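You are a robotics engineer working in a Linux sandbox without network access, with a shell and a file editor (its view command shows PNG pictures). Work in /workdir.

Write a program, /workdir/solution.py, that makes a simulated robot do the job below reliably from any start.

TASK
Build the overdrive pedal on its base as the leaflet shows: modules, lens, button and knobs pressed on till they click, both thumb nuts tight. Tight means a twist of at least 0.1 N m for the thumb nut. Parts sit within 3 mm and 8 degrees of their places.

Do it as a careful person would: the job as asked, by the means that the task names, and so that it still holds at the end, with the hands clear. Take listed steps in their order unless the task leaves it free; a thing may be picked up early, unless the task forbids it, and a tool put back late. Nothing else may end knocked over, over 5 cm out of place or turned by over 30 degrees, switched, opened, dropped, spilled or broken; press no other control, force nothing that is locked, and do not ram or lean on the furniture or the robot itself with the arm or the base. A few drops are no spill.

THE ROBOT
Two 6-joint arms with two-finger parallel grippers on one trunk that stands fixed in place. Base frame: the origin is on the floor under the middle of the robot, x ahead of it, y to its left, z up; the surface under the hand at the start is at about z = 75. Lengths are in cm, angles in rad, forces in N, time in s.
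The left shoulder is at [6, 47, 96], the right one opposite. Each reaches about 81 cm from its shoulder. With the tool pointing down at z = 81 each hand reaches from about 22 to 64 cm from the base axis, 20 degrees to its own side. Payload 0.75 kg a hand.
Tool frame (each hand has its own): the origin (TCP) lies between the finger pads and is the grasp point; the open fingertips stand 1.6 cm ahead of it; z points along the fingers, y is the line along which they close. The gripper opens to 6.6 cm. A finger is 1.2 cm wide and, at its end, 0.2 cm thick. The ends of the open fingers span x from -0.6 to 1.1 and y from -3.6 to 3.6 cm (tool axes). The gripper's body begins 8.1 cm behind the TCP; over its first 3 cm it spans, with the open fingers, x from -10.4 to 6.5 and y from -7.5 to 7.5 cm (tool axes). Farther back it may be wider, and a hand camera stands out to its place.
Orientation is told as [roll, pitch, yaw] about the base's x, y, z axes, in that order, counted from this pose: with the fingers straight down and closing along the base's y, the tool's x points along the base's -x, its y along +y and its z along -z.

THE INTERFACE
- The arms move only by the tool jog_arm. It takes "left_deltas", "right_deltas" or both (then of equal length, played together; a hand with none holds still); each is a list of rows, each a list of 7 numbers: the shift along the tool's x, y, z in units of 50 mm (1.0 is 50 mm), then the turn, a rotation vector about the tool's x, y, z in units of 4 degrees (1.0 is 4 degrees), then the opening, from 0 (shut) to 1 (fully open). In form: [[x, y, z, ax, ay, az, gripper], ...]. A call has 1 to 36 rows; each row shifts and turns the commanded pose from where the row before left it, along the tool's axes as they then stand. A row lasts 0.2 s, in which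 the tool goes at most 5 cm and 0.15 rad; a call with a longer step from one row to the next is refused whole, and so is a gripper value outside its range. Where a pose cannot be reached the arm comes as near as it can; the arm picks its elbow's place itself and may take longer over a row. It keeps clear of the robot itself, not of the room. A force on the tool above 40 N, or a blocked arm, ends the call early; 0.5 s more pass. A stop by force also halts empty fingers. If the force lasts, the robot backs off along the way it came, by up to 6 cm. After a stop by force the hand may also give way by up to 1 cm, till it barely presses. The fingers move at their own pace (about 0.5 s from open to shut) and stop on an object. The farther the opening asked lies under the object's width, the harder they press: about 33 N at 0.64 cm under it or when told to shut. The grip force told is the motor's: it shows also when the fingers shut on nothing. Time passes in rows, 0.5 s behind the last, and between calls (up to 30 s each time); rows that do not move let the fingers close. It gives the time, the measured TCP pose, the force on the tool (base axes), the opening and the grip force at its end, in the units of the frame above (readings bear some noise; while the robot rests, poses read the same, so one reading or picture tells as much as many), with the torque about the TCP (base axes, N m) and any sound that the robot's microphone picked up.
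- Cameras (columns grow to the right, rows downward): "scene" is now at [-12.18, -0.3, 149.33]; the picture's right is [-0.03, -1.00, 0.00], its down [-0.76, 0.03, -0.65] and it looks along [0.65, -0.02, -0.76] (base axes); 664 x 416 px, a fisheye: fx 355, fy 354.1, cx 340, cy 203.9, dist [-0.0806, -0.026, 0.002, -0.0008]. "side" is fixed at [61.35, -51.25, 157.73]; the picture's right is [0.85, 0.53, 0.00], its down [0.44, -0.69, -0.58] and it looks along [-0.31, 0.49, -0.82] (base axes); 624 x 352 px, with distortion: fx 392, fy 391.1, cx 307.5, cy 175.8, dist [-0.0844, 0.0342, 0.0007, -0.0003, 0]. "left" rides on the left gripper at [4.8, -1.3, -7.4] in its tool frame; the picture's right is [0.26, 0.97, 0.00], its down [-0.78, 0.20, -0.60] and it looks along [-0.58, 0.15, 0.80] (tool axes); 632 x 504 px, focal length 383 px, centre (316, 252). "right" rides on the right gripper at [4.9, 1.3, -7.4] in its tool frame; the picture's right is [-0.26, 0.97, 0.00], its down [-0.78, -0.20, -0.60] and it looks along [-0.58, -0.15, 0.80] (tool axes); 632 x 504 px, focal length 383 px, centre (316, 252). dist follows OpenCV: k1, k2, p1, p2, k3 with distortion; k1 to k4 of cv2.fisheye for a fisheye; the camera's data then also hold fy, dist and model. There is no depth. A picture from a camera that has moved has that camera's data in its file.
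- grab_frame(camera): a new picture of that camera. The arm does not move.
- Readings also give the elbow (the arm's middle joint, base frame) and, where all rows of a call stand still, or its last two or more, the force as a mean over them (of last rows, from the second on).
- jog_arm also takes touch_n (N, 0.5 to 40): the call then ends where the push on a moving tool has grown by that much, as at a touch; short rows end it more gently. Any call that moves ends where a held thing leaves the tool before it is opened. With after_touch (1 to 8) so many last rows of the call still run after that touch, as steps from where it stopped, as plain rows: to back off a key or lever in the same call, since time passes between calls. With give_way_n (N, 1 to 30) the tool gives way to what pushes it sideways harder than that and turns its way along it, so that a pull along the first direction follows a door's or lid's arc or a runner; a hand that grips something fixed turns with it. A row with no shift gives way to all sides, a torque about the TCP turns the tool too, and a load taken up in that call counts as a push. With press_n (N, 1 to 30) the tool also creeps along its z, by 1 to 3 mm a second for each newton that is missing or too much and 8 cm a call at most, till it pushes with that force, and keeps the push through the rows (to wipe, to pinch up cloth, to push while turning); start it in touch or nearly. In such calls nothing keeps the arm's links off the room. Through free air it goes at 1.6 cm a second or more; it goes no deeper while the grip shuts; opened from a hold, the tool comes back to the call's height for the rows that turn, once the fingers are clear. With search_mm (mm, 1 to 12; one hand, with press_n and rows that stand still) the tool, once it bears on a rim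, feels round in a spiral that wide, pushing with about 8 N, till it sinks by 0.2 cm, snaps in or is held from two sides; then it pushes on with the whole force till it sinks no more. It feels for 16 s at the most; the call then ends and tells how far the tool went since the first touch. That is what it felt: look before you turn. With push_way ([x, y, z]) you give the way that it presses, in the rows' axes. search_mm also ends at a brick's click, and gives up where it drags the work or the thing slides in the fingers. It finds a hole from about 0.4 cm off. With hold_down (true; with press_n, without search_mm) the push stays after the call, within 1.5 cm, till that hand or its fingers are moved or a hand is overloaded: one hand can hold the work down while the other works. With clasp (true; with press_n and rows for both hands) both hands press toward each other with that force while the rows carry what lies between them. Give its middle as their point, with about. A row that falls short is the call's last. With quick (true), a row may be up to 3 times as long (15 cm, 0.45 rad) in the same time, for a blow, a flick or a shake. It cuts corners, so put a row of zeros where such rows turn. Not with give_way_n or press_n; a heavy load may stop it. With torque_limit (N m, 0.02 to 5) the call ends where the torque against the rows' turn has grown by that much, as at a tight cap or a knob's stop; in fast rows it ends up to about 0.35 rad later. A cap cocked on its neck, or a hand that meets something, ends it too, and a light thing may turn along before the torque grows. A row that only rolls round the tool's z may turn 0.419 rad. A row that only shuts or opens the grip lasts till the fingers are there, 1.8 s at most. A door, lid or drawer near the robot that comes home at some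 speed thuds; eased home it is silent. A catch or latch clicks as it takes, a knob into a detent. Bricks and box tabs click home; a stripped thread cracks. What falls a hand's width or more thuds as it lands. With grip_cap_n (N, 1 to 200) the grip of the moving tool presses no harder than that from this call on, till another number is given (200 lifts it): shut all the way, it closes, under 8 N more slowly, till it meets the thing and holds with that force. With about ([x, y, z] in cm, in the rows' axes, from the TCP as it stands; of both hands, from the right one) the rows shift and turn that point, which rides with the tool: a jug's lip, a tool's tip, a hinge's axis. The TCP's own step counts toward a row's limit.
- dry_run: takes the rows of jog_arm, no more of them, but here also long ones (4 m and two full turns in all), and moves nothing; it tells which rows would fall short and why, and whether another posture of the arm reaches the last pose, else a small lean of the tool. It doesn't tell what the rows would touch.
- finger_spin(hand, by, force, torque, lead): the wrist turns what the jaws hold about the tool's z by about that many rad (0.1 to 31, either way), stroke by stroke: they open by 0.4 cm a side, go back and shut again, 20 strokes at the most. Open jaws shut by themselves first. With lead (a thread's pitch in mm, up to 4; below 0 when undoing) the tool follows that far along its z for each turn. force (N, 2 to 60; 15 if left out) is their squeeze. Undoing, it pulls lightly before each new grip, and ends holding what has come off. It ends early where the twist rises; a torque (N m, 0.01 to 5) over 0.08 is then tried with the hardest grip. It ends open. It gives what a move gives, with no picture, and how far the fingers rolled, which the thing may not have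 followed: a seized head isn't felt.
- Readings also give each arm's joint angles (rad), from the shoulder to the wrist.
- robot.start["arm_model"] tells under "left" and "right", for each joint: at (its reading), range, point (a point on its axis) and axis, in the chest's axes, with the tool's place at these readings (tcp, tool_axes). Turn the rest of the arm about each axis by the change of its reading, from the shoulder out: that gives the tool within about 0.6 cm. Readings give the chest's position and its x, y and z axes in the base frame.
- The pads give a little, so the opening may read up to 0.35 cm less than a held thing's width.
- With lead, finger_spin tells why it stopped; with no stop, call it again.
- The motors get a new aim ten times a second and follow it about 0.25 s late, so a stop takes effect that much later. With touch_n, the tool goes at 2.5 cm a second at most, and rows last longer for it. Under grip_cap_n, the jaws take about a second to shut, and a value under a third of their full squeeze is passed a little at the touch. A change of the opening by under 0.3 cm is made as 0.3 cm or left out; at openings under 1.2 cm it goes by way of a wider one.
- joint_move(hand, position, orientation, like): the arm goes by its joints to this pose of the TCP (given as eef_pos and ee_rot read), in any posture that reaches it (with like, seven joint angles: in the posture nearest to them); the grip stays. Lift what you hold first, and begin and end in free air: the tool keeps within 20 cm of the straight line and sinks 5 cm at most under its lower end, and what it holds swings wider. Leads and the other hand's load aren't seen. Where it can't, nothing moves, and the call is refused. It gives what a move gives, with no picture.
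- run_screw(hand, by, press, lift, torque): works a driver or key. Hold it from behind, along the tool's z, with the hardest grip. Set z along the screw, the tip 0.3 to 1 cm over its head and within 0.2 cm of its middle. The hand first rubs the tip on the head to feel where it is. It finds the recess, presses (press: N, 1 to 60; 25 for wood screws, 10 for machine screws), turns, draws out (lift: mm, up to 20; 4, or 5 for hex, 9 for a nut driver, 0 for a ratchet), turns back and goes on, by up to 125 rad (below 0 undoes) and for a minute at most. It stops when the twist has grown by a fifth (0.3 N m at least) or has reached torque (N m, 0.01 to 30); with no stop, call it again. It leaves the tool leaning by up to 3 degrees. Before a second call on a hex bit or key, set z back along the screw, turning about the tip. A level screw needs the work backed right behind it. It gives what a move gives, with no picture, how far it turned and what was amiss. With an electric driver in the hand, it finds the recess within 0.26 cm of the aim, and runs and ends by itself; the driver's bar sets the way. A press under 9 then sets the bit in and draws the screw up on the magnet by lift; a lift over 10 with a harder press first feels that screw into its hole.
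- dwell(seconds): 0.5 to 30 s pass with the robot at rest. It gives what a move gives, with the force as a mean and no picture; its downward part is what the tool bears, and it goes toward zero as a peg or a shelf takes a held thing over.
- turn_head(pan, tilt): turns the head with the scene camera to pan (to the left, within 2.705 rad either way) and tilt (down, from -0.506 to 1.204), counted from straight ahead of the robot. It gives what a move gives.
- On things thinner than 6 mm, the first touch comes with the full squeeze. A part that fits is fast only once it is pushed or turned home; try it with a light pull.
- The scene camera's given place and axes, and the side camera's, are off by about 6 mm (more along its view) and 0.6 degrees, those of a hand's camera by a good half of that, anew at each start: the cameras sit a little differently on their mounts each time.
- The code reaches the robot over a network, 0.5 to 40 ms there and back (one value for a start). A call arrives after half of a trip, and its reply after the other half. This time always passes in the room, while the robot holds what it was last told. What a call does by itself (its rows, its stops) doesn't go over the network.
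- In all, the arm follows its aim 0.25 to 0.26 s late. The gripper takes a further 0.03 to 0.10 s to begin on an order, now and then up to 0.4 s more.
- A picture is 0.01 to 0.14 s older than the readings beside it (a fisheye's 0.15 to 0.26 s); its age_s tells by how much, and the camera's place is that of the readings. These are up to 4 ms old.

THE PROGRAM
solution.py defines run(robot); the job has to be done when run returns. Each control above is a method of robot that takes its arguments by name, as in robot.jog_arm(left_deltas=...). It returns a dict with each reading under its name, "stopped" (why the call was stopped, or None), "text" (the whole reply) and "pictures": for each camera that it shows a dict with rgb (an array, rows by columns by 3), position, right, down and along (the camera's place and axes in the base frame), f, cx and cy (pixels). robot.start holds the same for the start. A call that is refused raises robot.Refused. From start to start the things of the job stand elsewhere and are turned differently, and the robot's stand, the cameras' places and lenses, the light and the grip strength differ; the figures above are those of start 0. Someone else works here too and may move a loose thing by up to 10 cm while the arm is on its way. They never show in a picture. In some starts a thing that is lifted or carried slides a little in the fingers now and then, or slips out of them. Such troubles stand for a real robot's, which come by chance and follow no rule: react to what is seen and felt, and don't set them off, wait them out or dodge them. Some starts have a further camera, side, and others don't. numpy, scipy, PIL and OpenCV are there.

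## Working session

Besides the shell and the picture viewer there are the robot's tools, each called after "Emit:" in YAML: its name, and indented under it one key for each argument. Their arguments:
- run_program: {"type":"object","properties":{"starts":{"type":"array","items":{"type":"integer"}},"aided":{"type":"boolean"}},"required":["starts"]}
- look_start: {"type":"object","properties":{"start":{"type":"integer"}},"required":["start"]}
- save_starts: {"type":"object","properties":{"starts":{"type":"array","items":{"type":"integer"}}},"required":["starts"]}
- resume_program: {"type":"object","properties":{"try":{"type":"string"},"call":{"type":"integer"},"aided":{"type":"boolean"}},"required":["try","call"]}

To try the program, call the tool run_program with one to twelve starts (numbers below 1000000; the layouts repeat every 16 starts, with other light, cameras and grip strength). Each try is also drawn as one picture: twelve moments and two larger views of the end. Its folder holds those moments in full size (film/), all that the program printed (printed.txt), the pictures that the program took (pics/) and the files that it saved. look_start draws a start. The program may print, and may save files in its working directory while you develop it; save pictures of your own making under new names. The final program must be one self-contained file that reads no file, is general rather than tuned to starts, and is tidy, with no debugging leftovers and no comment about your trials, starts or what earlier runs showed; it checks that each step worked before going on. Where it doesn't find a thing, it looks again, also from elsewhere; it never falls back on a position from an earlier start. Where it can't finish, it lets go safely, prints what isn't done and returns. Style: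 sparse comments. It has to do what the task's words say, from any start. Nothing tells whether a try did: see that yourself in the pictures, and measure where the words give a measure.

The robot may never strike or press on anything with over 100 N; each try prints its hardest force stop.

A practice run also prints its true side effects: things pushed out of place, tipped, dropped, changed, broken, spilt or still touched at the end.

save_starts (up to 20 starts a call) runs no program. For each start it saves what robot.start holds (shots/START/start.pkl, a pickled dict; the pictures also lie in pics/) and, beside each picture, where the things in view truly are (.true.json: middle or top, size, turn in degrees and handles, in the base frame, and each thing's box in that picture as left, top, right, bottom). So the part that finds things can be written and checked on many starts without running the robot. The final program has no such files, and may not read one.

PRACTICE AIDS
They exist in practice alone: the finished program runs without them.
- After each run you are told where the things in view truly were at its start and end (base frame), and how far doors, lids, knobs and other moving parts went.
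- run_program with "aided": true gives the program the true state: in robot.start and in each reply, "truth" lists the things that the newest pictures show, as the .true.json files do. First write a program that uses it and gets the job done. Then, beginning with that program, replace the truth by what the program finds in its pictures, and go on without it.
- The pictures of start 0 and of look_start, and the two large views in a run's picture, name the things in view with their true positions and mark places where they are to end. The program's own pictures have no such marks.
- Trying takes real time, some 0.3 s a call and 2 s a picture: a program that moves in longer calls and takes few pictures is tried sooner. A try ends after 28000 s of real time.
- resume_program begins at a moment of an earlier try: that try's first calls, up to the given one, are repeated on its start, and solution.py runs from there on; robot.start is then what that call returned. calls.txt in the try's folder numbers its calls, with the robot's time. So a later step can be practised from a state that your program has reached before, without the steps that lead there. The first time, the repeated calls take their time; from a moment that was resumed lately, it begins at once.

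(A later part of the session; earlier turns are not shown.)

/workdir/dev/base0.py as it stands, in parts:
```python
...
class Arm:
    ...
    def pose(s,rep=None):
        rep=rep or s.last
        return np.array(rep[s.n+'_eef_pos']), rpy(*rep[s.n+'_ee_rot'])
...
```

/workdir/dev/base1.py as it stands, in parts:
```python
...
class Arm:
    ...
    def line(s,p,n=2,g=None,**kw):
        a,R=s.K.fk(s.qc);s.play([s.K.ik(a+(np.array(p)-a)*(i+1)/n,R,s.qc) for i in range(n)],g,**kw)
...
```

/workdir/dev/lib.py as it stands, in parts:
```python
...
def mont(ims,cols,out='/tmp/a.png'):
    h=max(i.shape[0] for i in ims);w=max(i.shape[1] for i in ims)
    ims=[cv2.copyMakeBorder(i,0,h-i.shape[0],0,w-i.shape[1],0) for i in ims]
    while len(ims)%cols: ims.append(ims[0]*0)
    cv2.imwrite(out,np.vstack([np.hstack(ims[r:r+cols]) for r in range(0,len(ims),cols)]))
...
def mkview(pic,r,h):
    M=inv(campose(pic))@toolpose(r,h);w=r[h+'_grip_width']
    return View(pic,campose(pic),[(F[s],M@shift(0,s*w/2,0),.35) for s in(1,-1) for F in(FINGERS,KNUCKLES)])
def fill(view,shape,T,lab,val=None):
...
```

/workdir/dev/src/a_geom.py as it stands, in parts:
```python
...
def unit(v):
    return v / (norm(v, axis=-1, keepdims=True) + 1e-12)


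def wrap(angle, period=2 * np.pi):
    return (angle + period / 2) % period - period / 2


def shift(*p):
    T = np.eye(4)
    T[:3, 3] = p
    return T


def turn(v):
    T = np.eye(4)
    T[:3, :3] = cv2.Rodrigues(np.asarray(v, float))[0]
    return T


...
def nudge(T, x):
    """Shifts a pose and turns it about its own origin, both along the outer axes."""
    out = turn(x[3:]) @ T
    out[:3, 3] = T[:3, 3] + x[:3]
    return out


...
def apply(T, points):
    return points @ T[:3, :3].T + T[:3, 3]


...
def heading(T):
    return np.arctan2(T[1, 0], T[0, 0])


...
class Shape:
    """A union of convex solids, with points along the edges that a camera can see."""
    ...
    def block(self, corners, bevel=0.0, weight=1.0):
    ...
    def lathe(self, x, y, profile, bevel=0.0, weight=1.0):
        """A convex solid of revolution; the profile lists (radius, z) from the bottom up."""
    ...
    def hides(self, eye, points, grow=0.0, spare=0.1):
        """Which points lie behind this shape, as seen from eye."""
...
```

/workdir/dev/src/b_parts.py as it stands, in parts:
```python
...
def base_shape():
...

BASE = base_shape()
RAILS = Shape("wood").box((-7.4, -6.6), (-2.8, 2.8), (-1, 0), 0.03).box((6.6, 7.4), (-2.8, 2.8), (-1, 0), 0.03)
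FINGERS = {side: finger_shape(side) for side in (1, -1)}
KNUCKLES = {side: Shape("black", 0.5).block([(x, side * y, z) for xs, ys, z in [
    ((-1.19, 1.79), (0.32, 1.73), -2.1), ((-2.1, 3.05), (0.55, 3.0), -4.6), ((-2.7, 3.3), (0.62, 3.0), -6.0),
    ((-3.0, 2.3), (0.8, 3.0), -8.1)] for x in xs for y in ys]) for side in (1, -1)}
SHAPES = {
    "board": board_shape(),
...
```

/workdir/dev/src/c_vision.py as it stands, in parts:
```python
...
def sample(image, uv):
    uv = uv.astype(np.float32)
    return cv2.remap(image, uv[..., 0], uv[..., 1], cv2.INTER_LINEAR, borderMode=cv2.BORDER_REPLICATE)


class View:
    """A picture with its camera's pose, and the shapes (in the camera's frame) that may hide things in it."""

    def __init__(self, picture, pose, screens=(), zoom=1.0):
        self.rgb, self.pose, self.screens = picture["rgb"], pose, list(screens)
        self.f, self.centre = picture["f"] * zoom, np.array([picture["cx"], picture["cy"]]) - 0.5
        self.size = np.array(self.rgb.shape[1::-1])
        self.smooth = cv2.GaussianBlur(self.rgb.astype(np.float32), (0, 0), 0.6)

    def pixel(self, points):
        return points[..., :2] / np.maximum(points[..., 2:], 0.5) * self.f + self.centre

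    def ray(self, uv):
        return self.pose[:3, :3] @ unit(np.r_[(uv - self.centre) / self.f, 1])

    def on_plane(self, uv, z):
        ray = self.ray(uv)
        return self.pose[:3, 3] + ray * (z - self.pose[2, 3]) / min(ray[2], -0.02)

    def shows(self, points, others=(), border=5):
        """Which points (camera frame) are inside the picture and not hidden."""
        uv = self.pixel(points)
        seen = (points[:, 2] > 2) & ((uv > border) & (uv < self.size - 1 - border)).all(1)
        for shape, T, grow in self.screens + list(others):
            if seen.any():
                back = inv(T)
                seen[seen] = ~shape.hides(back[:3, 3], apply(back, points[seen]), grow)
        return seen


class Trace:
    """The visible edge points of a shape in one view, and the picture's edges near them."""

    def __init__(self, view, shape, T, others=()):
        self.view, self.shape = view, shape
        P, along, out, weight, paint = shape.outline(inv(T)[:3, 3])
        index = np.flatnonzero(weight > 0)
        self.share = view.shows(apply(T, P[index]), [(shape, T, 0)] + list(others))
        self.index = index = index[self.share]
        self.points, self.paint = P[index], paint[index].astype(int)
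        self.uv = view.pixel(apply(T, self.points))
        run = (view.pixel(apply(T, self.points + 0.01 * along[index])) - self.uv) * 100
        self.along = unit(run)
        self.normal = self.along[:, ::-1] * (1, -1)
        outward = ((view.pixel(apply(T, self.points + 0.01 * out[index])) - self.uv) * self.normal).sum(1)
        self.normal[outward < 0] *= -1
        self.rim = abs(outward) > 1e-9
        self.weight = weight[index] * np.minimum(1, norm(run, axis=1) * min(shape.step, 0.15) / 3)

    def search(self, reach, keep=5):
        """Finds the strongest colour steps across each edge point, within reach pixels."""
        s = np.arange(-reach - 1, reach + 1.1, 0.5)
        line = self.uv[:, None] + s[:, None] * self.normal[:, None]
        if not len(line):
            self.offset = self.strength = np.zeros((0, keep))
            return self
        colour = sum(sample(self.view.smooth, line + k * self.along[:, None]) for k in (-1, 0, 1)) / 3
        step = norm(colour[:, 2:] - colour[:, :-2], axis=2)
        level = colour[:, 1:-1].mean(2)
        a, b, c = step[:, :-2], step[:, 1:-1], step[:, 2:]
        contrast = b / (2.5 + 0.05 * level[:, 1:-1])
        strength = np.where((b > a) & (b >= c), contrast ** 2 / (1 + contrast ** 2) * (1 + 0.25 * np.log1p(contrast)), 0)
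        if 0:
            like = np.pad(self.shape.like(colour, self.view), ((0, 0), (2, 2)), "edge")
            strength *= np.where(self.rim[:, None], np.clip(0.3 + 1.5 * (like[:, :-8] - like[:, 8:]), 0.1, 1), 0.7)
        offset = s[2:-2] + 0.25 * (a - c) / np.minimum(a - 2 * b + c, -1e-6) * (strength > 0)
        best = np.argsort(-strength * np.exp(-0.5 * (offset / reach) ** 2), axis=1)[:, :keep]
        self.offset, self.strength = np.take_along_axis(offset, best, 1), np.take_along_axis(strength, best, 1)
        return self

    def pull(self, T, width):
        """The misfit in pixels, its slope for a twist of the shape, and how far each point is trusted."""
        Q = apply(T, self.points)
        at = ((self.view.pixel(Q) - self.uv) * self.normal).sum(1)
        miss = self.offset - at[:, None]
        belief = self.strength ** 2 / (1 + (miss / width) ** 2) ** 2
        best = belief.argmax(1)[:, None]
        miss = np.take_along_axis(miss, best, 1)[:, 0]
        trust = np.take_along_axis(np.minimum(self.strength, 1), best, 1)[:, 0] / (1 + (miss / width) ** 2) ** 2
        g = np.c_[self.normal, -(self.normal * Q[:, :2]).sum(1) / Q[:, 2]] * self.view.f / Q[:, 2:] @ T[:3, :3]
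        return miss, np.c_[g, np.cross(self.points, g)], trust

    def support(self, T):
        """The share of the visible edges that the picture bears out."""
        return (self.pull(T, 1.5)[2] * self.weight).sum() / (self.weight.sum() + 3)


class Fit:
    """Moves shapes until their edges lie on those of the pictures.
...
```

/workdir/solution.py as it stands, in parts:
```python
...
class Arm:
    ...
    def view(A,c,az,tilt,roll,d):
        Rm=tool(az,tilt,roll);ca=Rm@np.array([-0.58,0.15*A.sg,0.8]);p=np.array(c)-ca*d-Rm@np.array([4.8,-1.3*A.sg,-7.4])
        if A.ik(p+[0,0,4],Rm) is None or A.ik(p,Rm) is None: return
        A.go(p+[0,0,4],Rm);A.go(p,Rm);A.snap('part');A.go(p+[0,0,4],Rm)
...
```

View /tmp/a.png

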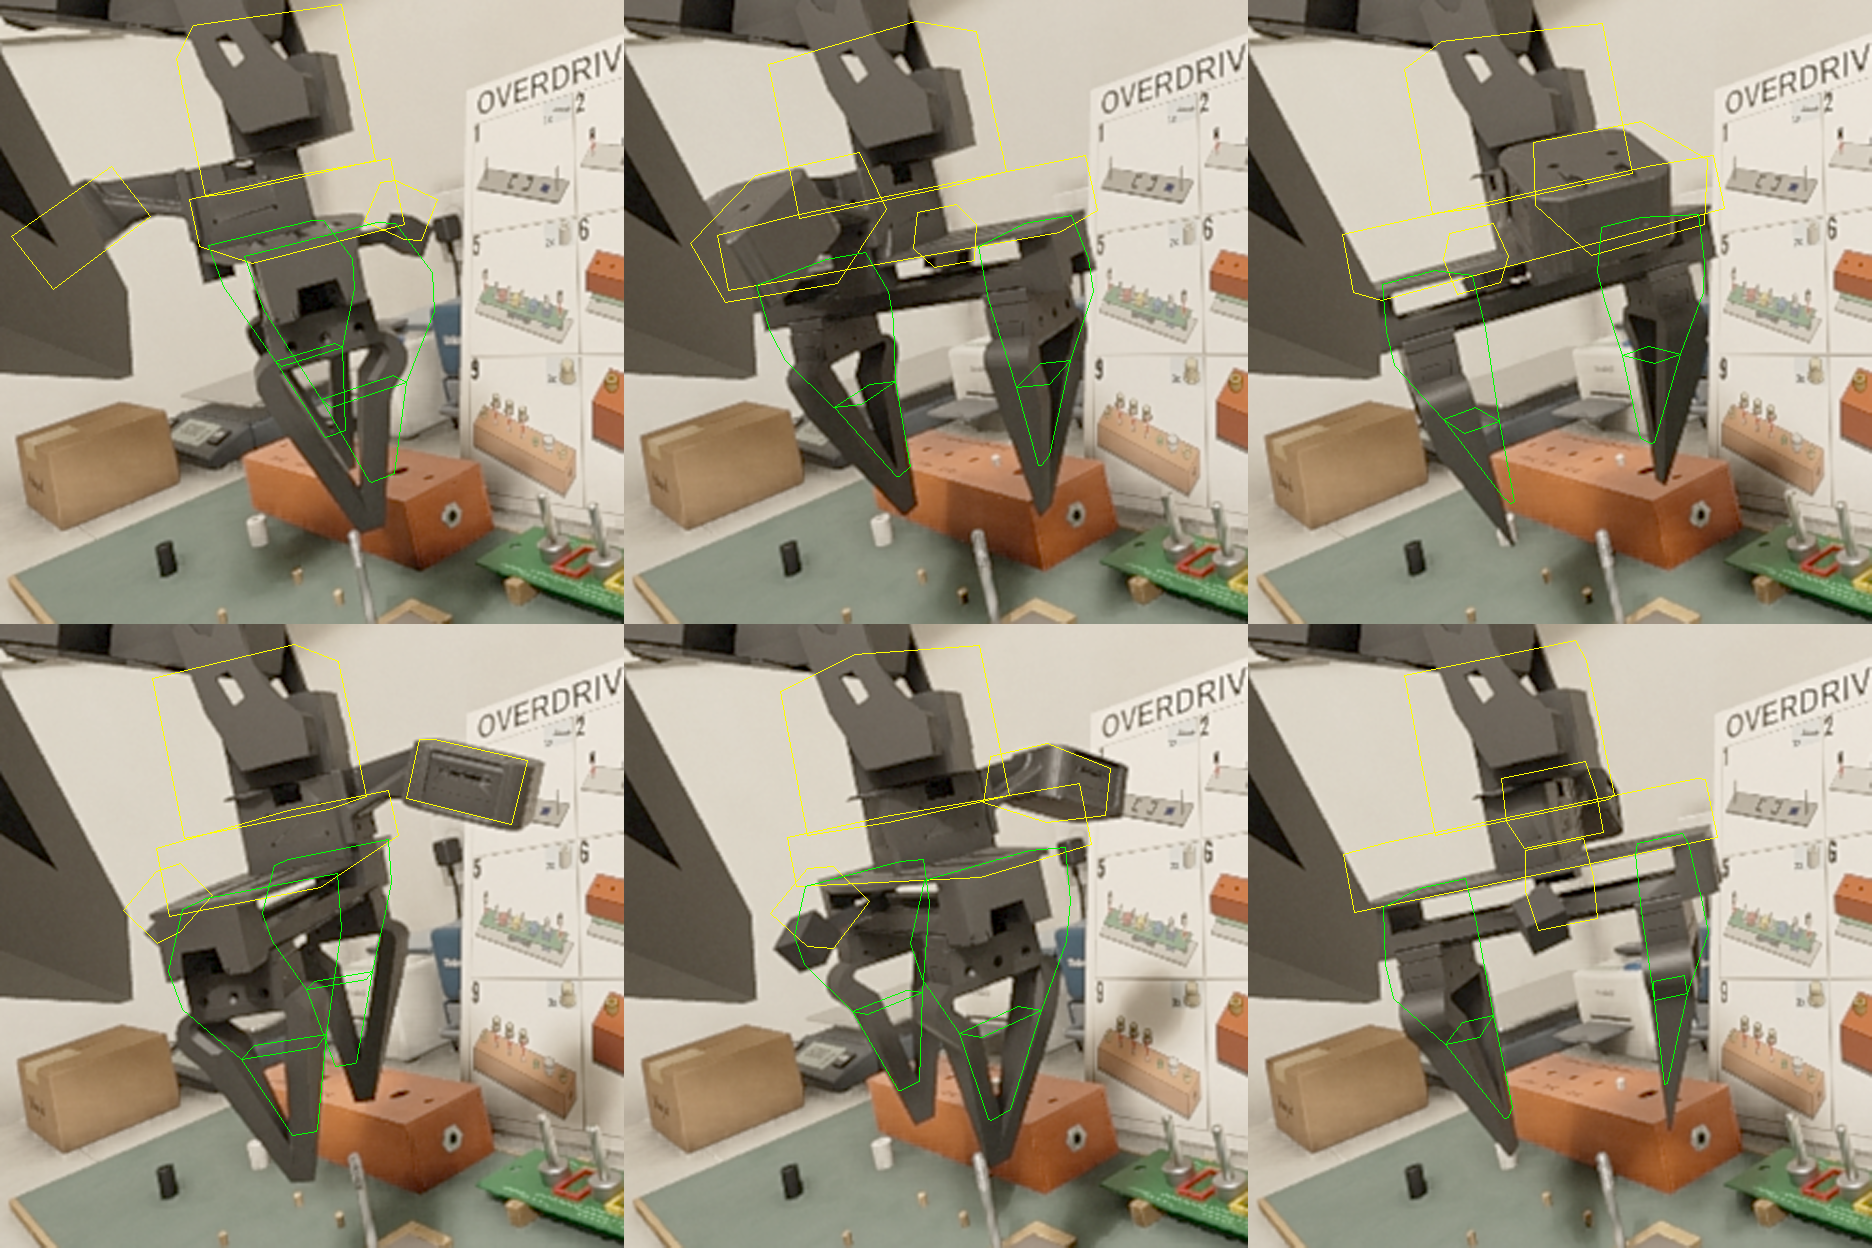

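```bash
cd /workdir
python - <<'E'
p='/workdir/dev/src/b_parts.py';s=open(p).read()
s=s.replace('''SHAPES = {''','''PEG = Shape("wood").lathe(0, 0, [(0.25, -0.3), (0.25, 0.3)], 0.03)
SHAPES = {''')
s=s.replace('''BASE = base_shape()''','''def palm_shape(side):
    cube = np.array(list(itertools.product((-1, 1), repeat=3)))
    s = Shape("black", 0.7).box((-3.4, 2.8), (-7.5, 7.5), (-10.7, -8.1)).box((-3.6, 3.2), (-3.2, 3.2), (-21, -10.7))
    s.block(apply(shift(-8.75, 0, -11.5) @ turn(Y * 25 * DEG), cube * (2.2, 2.3, 1.3)))
    s.box((-7, -3.4), (-2, 2), (-14, -11))
    return s.block(apply(shift(5.3, -1.3 * side, -8.05) @ turn(-Y * 36 * DEG), cube * (1.0, 1.15, 0.95)))


BASE = base_shape()''')
s=s.replace('''PEG = ''','''PALMS = {side: palm_shape(side) for side in (1, -1)}
PEG = ''')
open(p,'w').write(s)
p='/workdir/dev/src/c_vision.py';s=open(p).read()
a=s.index('class View');b=s.index('class Trace')
s=s[:a]+'''def ramp(x, low, high):
    return np.clip((x - low) / (high - low), 0, 1)


def tints(rgb):
    logs = np.log(rgb + 6)
    return logs[..., 0] - logs[..., 1], logs[..., 2] - logs[..., 1]


def mat_tint(rgb):
    """The tint of the grey-green mat in a picture, or None; it serves as the white balance."""
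    small = cv2.resize(rgb, None, fx=0.25, fy=0.25, interpolation=cv2.INTER_AREA).astype(np.float32)
    a, b = tints(small[small[..., 1] > 45])
    green = (a < -0.03) & (a > -0.35) & (b < 0.1) & (b > -0.4) & (a + b < -0.13)
    if green.sum() < 800:
        return None
    a, b = a[green], b[green]
    near = abs(a - np.median(a)) < 0.03
    return np.array([np.median(a[near]), np.median(b[near])]) if near.sum() > 500 else None


# hue, its leeway, and the saturation from which a colour counts
HUES = {"wood": (-60, 22, 0.17), "brass": (-74, 17, 0.4), "yellow": (-82, 17, 0.35), "orange": (-42, 20, 0.4),
        "red": (-7, 17, 0.45), "green": (-142, 25, 0.35), "blue": (112, 30, 0.35)}


class View:
    """A picture with its camera's pose, and the shapes (in the camera's frame) that may hide things in it."""

    def __init__(self, picture, pose, screens, balance):
        self.rgb, self.pose, self.screens, self.balance = picture["rgb"], pose, list(screens), balance
        self.f, self.centre = picture["f"], np.array([picture["cx"], picture["cy"]]) - 0.5
        self.size = np.array(self.rgb.shape[1::-1])
        self.maps = {}

    def map(self, name):
        if name not in self.maps:
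            self.maps[name] = np.float32(self._make(name))
        return self.maps[name]

    def _make(self, name):
        if name == "smooth":
            return cv2.GaussianBlur(self.rgb.astype(np.float32), (0, 0), 0.6)
        smooth = self.map("smooth")
        if name == "clear":
            clear = np.ones(self.size[::-1], np.uint8)
            for shape, T, grow in self.screens:
                for corners in shape.corners:
                    self.fill(clear, apply(T, corners + grow * unit(corners - corners.mean(0))), 0)
            return clear
        if name == "edges":
            soft = cv2.GaussianBlur(smooth, (0, 0), 0.7)
            scale = (2.5 + 0.04 * soft.mean(2))[..., None] * 8
            gx, gy = cv2.Sobel(soft, -1, 1, 0) / scale, cv2.Sobel(soft, -1, 0, 1) / scale
            xx, xy, yy = (gx * gx).sum(2), (gx * gy).sum(2), (gy * gy).sum(2)
            field = np.dstack([xx - yy, 2 * xy]) / (xx + yy + np.sqrt(xx + yy) + 0.3)[..., None]
            return field * self.map("clear")[..., None]
        if name == "tone":
            a, b = tints(cv2.GaussianBlur(smooth, (0, 0), 0.7))
            a, b, bright = a - self.balance[0] - 0.15, b - self.balance[1] - 0.05, smooth.max(2)
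            mat = (abs(a + 0.15) < 0.04) & (abs(b + 0.05) < 0.1) & (bright > 35) & (self.map("clear") > 0)
            return np.stack([a, b, bright / (np.median(bright[mat]) if mat.sum() > 3000 else 100)])
        a, b, bright = self.map("tone")
        colour, hue = np.hypot(a, b), np.arctan2(b, a) / DEG
        if name in HUES:
            centre, leeway, least = HUES[name]
            return ramp(colour, 0.6 * least, 1.4 * least) * ramp(abs(wrap(hue - centre, 360)), 1.5 * leeway, 0.7 * leeway)
        grey = ramp(a, -0.11, -0.04) * ramp(a, 0.22, 0.12)
        if name == "mat":
            return ramp(abs(a + 0.14), 0.1, 0.05) * ramp(abs(b + 0.1), 0.26, 0.16)
        if name == "black":
            return ramp(bright, 0.7, 0.4) * ramp(colour, 0.45, 0.25) * np.maximum(grey, ramp(bright, 0.2, 0.1))
        if name == "navy":
            return ramp(bright, 1.1, 0.7) * ramp(b - 0.4 * a, 0.04, 0.14) * ramp(colour, 0.8, 0.55)
        if name == "cream":
            return grey * ramp(b, -0.03, -0.1) * ramp(b, -0.65, -0.45) * ramp(bright, 0.25, 0.5)
        return grey * ramp(b, -0.34, -0.18) * ramp(b, 0.3, 0.2) * ramp(bright, 0.4, 0.7)

    def pixel(self, points):
        return points[..., :2] / np.maximum(points[..., 2:], 0.5) * self.f + self.centre

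    def fill(self, image, corners, value, origin=0):
        """Draws the convex solid with these corners (camera frame)."""
        ahead = corners[:, 2] > 0.6
        if ahead.any() and not ahead.all():
            a, b = corners[ahead][:, None], corners[~ahead][None]
            cuts = a + (b - a) * (a[..., 2:] - 0.6) / (a[..., 2:] - b[..., 2:])
            corners = np.vstack([corners[ahead], cuts.reshape(-1, 3)])
        if ahead.any():
            hull = cv2.convexHull(((self.pixel(corners) - origin) * 16).astype(np.int32))
            cv2.fillConvexPoly(image, hull, value, shift=4)

    def on_plane(self, uv, z):
        ray = self.pose[:3, :3] @ np.r_[(uv - self.centre) / self.f, 1]
        return self.pose[:3, 3] + ray * (z - self.pose[2, 3]) / min(ray[2], -0.02)

    def shows(self, points, others=(), border=5):
        """Which points (camera frame) are inside the picture and not hidden."""
        uv = self.pixel(points)
        seen = (points[:, 2] > 2) & ((uv > border) & (uv < self.size - 1 - border)).all(1)
        for shape, T, grow in self.screens + list(others):
            if seen.any():
                back = inv(T)
                seen[seen] = ~shape.hides(back[:3, 3], apply(back, points[seen]), grow)
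        return seen

    def window(self, name, low, size):
        image = self.map(name)
        out = np.zeros((size[1], size[0]) + image.shape[2:], np.float32)
        a, b = np.clip(low, 0, self.size), np.clip(low + size, 0, self.size)
        if (b > a).all():
            out[a[1] - low[1]:b[1] - low[1], a[0] - low[0]:b[0] - low[0]] = image[a[1]:b[1], a[0]:b[0]]
        return out

    def scan(self, shape, pose, radius):
        """Slides a shape's image by up to radius pixels; gives the best match of edges and colours, and its pose."""
        T = inv(self.pose) @ pose
        trace = Trace(self, shape, T, bare=True)
        middle = apply(T, shape.middle)
        if len(trace.uv) < 8 or middle[2] < 3:
            return -1, pose
        low = np.maximum(trace.uv.min(0).astype(int) - 5, -radius)
        size = np.minimum(trace.uv.max(0).astype(int) + 6, self.size + radius) - low
        if (size < 4).any():
            return -1, pose
        at = np.round(trace.uv - low).astype(int)
        inside = ((at >= 0) & (at < size)).all(1)
        nx, ny = trace.normal.T
        stencil = np.zeros((size[1], size[0], 2), np.float32)
        np.add.at(stencil, (at[inside, 1], at[inside, 0]),
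                  (np.c_[nx * nx - ny * ny, 2 * nx * ny] * trace.weight[:, None] / trace.weight.sum())[inside])
        frame = low - radius, size + 2 * radius
        score = cv2.matchTemplate(self.window("edges", *frame), stencil, cv2.TM_CCORR)
        labels = np.full(size[::-1], 255, np.uint8)
        for corners, paint in zip(shape.corners, shape.paints):
            self.fill(labels, apply(T, corners), paint, low)
        paints, clear = np.bincount(labels.ravel(), minlength=256)[:255], self.window("clear", *frame)
        for paint in np.flatnonzero(paints):
            body = np.uint8(labels == paint)
            ring = np.float32(cv2.dilate(body, np.ones((9, 9))) - cv2.dilate(body, np.ones((3, 3))))
            stencil = np.float32(body / body.sum() - RING.get(PAINTS[paint], 1) * ring / (ring.sum() + 1))
            score += (cv2.matchTemplate(self.window(PAINTS[paint], *frame) * clear, stencil, cv2.TM_CCORR)
                      * 0.6 * np.sqrt(paints[paint]) / np.sqrt(paints).sum())
        _, best, _, spot = cv2.minMaxLoc(score)
        centre = apply(pose, shape.middle)
        return best, shift(*self.on_plane(self.pixel(middle) + spot - radius, centre[2]) - centre) @ pose

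    def blobs(self, name, least):
        """Centres and areas of the patches of a colour."""
        mask = cv2.morphologyEx(np.uint8(self.map(name) * self.map("clear") > 0.5), cv2.MORPH_OPEN, np.ones((2, 2)))
        _, _, stats, centres = cv2.connectedComponentsWithStats(mask)
        return [(c, area) for c, area in zip(centres[1:], stats[1:, 4]) if area >= least]


'''+s[b:]
s=s.replace('''

class View:''','''
RING = {"white": 0.4, "black": 0.7}


class View:''',1).replace('112, 30, 0.35)}\n\nRING','112, 30, 0.35)}\nRING')
s=s.replace("    def __init__(self, view, shape, T, others=()):","    def __init__(self, view, shape, T, others=(), bare=False):")
s=s.replace('''        self.share = view.shows(apply(T, P[index]), [(shape, T, 0)] + list(others))
        self.index = index = index[self.share]
''','''        index = index[~shape.hides(inv(T)[:3, 3], P[index]) & (apply(T, P[index])[:, 2] > 2)]
        whole = weight[index].sum()
        self.index = index = index if bare else index[view.shows(apply(T, P[index]), others)]
        self.share = weight[index].sum() / (whole + 1e-9)
''')
s=s.replace("sample(self.view.smooth,",'sample(self.view.map("smooth"),')
a=s.index("        if 0:");b=s.index("        offset = s[2:-2]")
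s=s[:a]+'''        for paint in np.unique(self.paint[self.rim]):
            if PAINTS[paint] not in ("metal", "chrome", "white"):
                rows = self.rim & (self.paint == paint)
                like = np.pad(sample(self.view.map(PAINTS[paint]), line[rows]), ((0, 0), (3, 3)), "edge")
                strength[rows] *= np.clip(0.7 + 0.6 * (like[:, :-10] - like[:, 10:]), 0.2, 1.15)
'''+s[b:]
s=s.replace("        return self\n\n    def pull","        return self\n\n    def pull").replace('''        Q = apply(T, self.points)
''','''        Q = apply(T, self.points)
''')
open(p,'w').write(s)
p='/workdir/dev/lib.py';s=open(p).read()
s=s.replace("for F in(FINGERS,KNUCKLES)])","for F in(FINGERS,KNUCKLES)],(lambda t:np.array([-.1,-.16]) if t is None else t)(mat_tint(pic['rgb'])))")
open(p,'w').write(s)
E
cat > /tmp/z.py <<'E'
import sys,time;sys.path.insert(0,'dev')
from lib import *
ims=[]
for s in range(16):
    st=pickle.load(open(f'shots/{s}/start.pkl','rb'));o=''
    for h in('left','right'):
        v=mkview(st['pictures'][h],st,h);t0=time.time();best=[]
        for c,area in v.blobs('blue',40):
            p=v.on_plane(c,76.3);exp=4*(383/norm(p-v.pose[:3,3]))**2
            if not .3<area/exp<2 or p[0]>70: continue
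            best+=[v.scan(BASE,shift(*p)@turn(Z*a*DEG)@shift(-6.4,0,0),8) for a in np.arange(0,360,5)]
        o+=f' | {np.round(mat_tint(v.rgb),2)}'
        if best:
            best.sort(key=lambda b:-b[0]);T=best[0][1];F=Fit([(v,BASE)],lambda x:[inv(v.pose)@nudge(T,x)],[1.5]*3+[.06]*3,(10,6,4,3))
            o+=f' {len(best)//72} {best[0][0]:.2f} {heading(T)/DEG:.0f} sup {F.support[0]:.2f} seen {F.seen[0]:.0f} {time.time()-t0:.1f}s'
        if s in(2,4) : 
            im=np.dstack([v.map('blue')+v.map('navy')+v.map('white')*.5,v.map('green')+v.map('mat')*.3+v.map('white')*.5+v.map('brass')+v.map('cream')*.3,v.map('orange')+v.map('red')+v.map('white')*.5+v.map('brass')+v.map('wood')*.6+v.map('cream')*.5])+v.map('black')[...,None]*[.6,0,.6]
            ims.append(cv2.resize(cv2.rotate(np.uint8(np.clip(im,0,1)*255*v.map('clear')[...,None]),cv2.ROTATE_180),None,fx=.75,fy=.75))
    print(s,o)
mont(ims,4)
E
python /tmp/z.py
```

```text
0  | [-0.09 -0.19] 1 0.81 -85 sup 0.79 seen 230 1.0s | [-0.08 -0.18] 1 0.16 -175 sup 0.23 seen 277 1.0s
1  | [-0.12 -0.1 ] 2 0.59 -90 sup 0.79 seen 236 1.7s | [-0.15 -0.1 ] 2 0.69 -90 sup 0.82 seen 153 1.9s
2  | [-0.14 -0.13] 1 0.14 -45 sup 0.24 seen 138 0.8s | [-0.1  -0.13] 2 0.22 -85 sup 0.22 seen 238 1.6s
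3  | [-0.07 -0.18] | [-0.1  -0.21] 2 0.69 -90 sup 0.85 seen 179 1.8s
4  | [-0.14 -0.12] 2 0.52 -95 sup 0.80 seen 150 1.5s | [-0.12 -0.14] 2 0.14 115 sup 0.33 seen 154 1.8s
5  | [-0.11 -0.13] 1 0.37 -85 sup 0.83 seen 124 1.0s | [-0.11 -0.14] 3 0.62 -90 sup 0.75 seen 151 2.6s
6  | [-0.12 -0.08] 1 0.12 160 sup 0.37 seen 63 0.9s | [-0.1  -0.12]
7  | [-0.11 -0.12] 1 0.87 -90 sup 0.80 seen 216 1.0s | [-0.1  -0.12] 2 0.13 -165 sup 0.31 seen 220 1.7s
8  | [-0.18 -0.11] 1 0.14 -125 sup 0.32 seen 121 0.8s | [-0.11 -0.16] 2 0.66 -90 sup 0.83 seen 156 2.0s
9  | [-0.13 -0.14] 1 0.67 -90 sup 0.81 seen 299 1.2s | [-0.14 -0.11] 1 0.13 105 sup 0.34 seen 159 1.0s
10  | [-0.12 -0.14] 2 0.17 -115 sup 0.33 seen 135 1.9s | [-0.11 -0.16] 2 0.76 -85 sup 0.81 seen 162 1.8s
11  | [-0.17 -0.06] 1 0.65 -95 sup 0.76 seen 236 1.1s | [-0.12 -0.07] 1 0.54 -85 sup 0.76 seen 184 1.0s
12  | [-0.1  -0.09] | [-0.17 -0.06] 2 0.16 -145 sup 0.18 seen 153 1.7s
13  | [-0.17 -0.09] 1 0.16 170 sup 0.31 seen 113 0.9s | [-0.1  -0.11] 2 0.14 160 sup 0.20 seen 229 2.0s
14  | [-0.09 -0.13] | [-0.09 -0.13] 2 0.75 -90 sup 0.84 seen 150 2.1s
15  | [-0.11 -0.16] 2 0.74 -90 sup 0.79 seen 194 1.9s | [-0.09 -0.2 ] 2 0.36 -90 sup 0.76 seen 45 1.7s
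```

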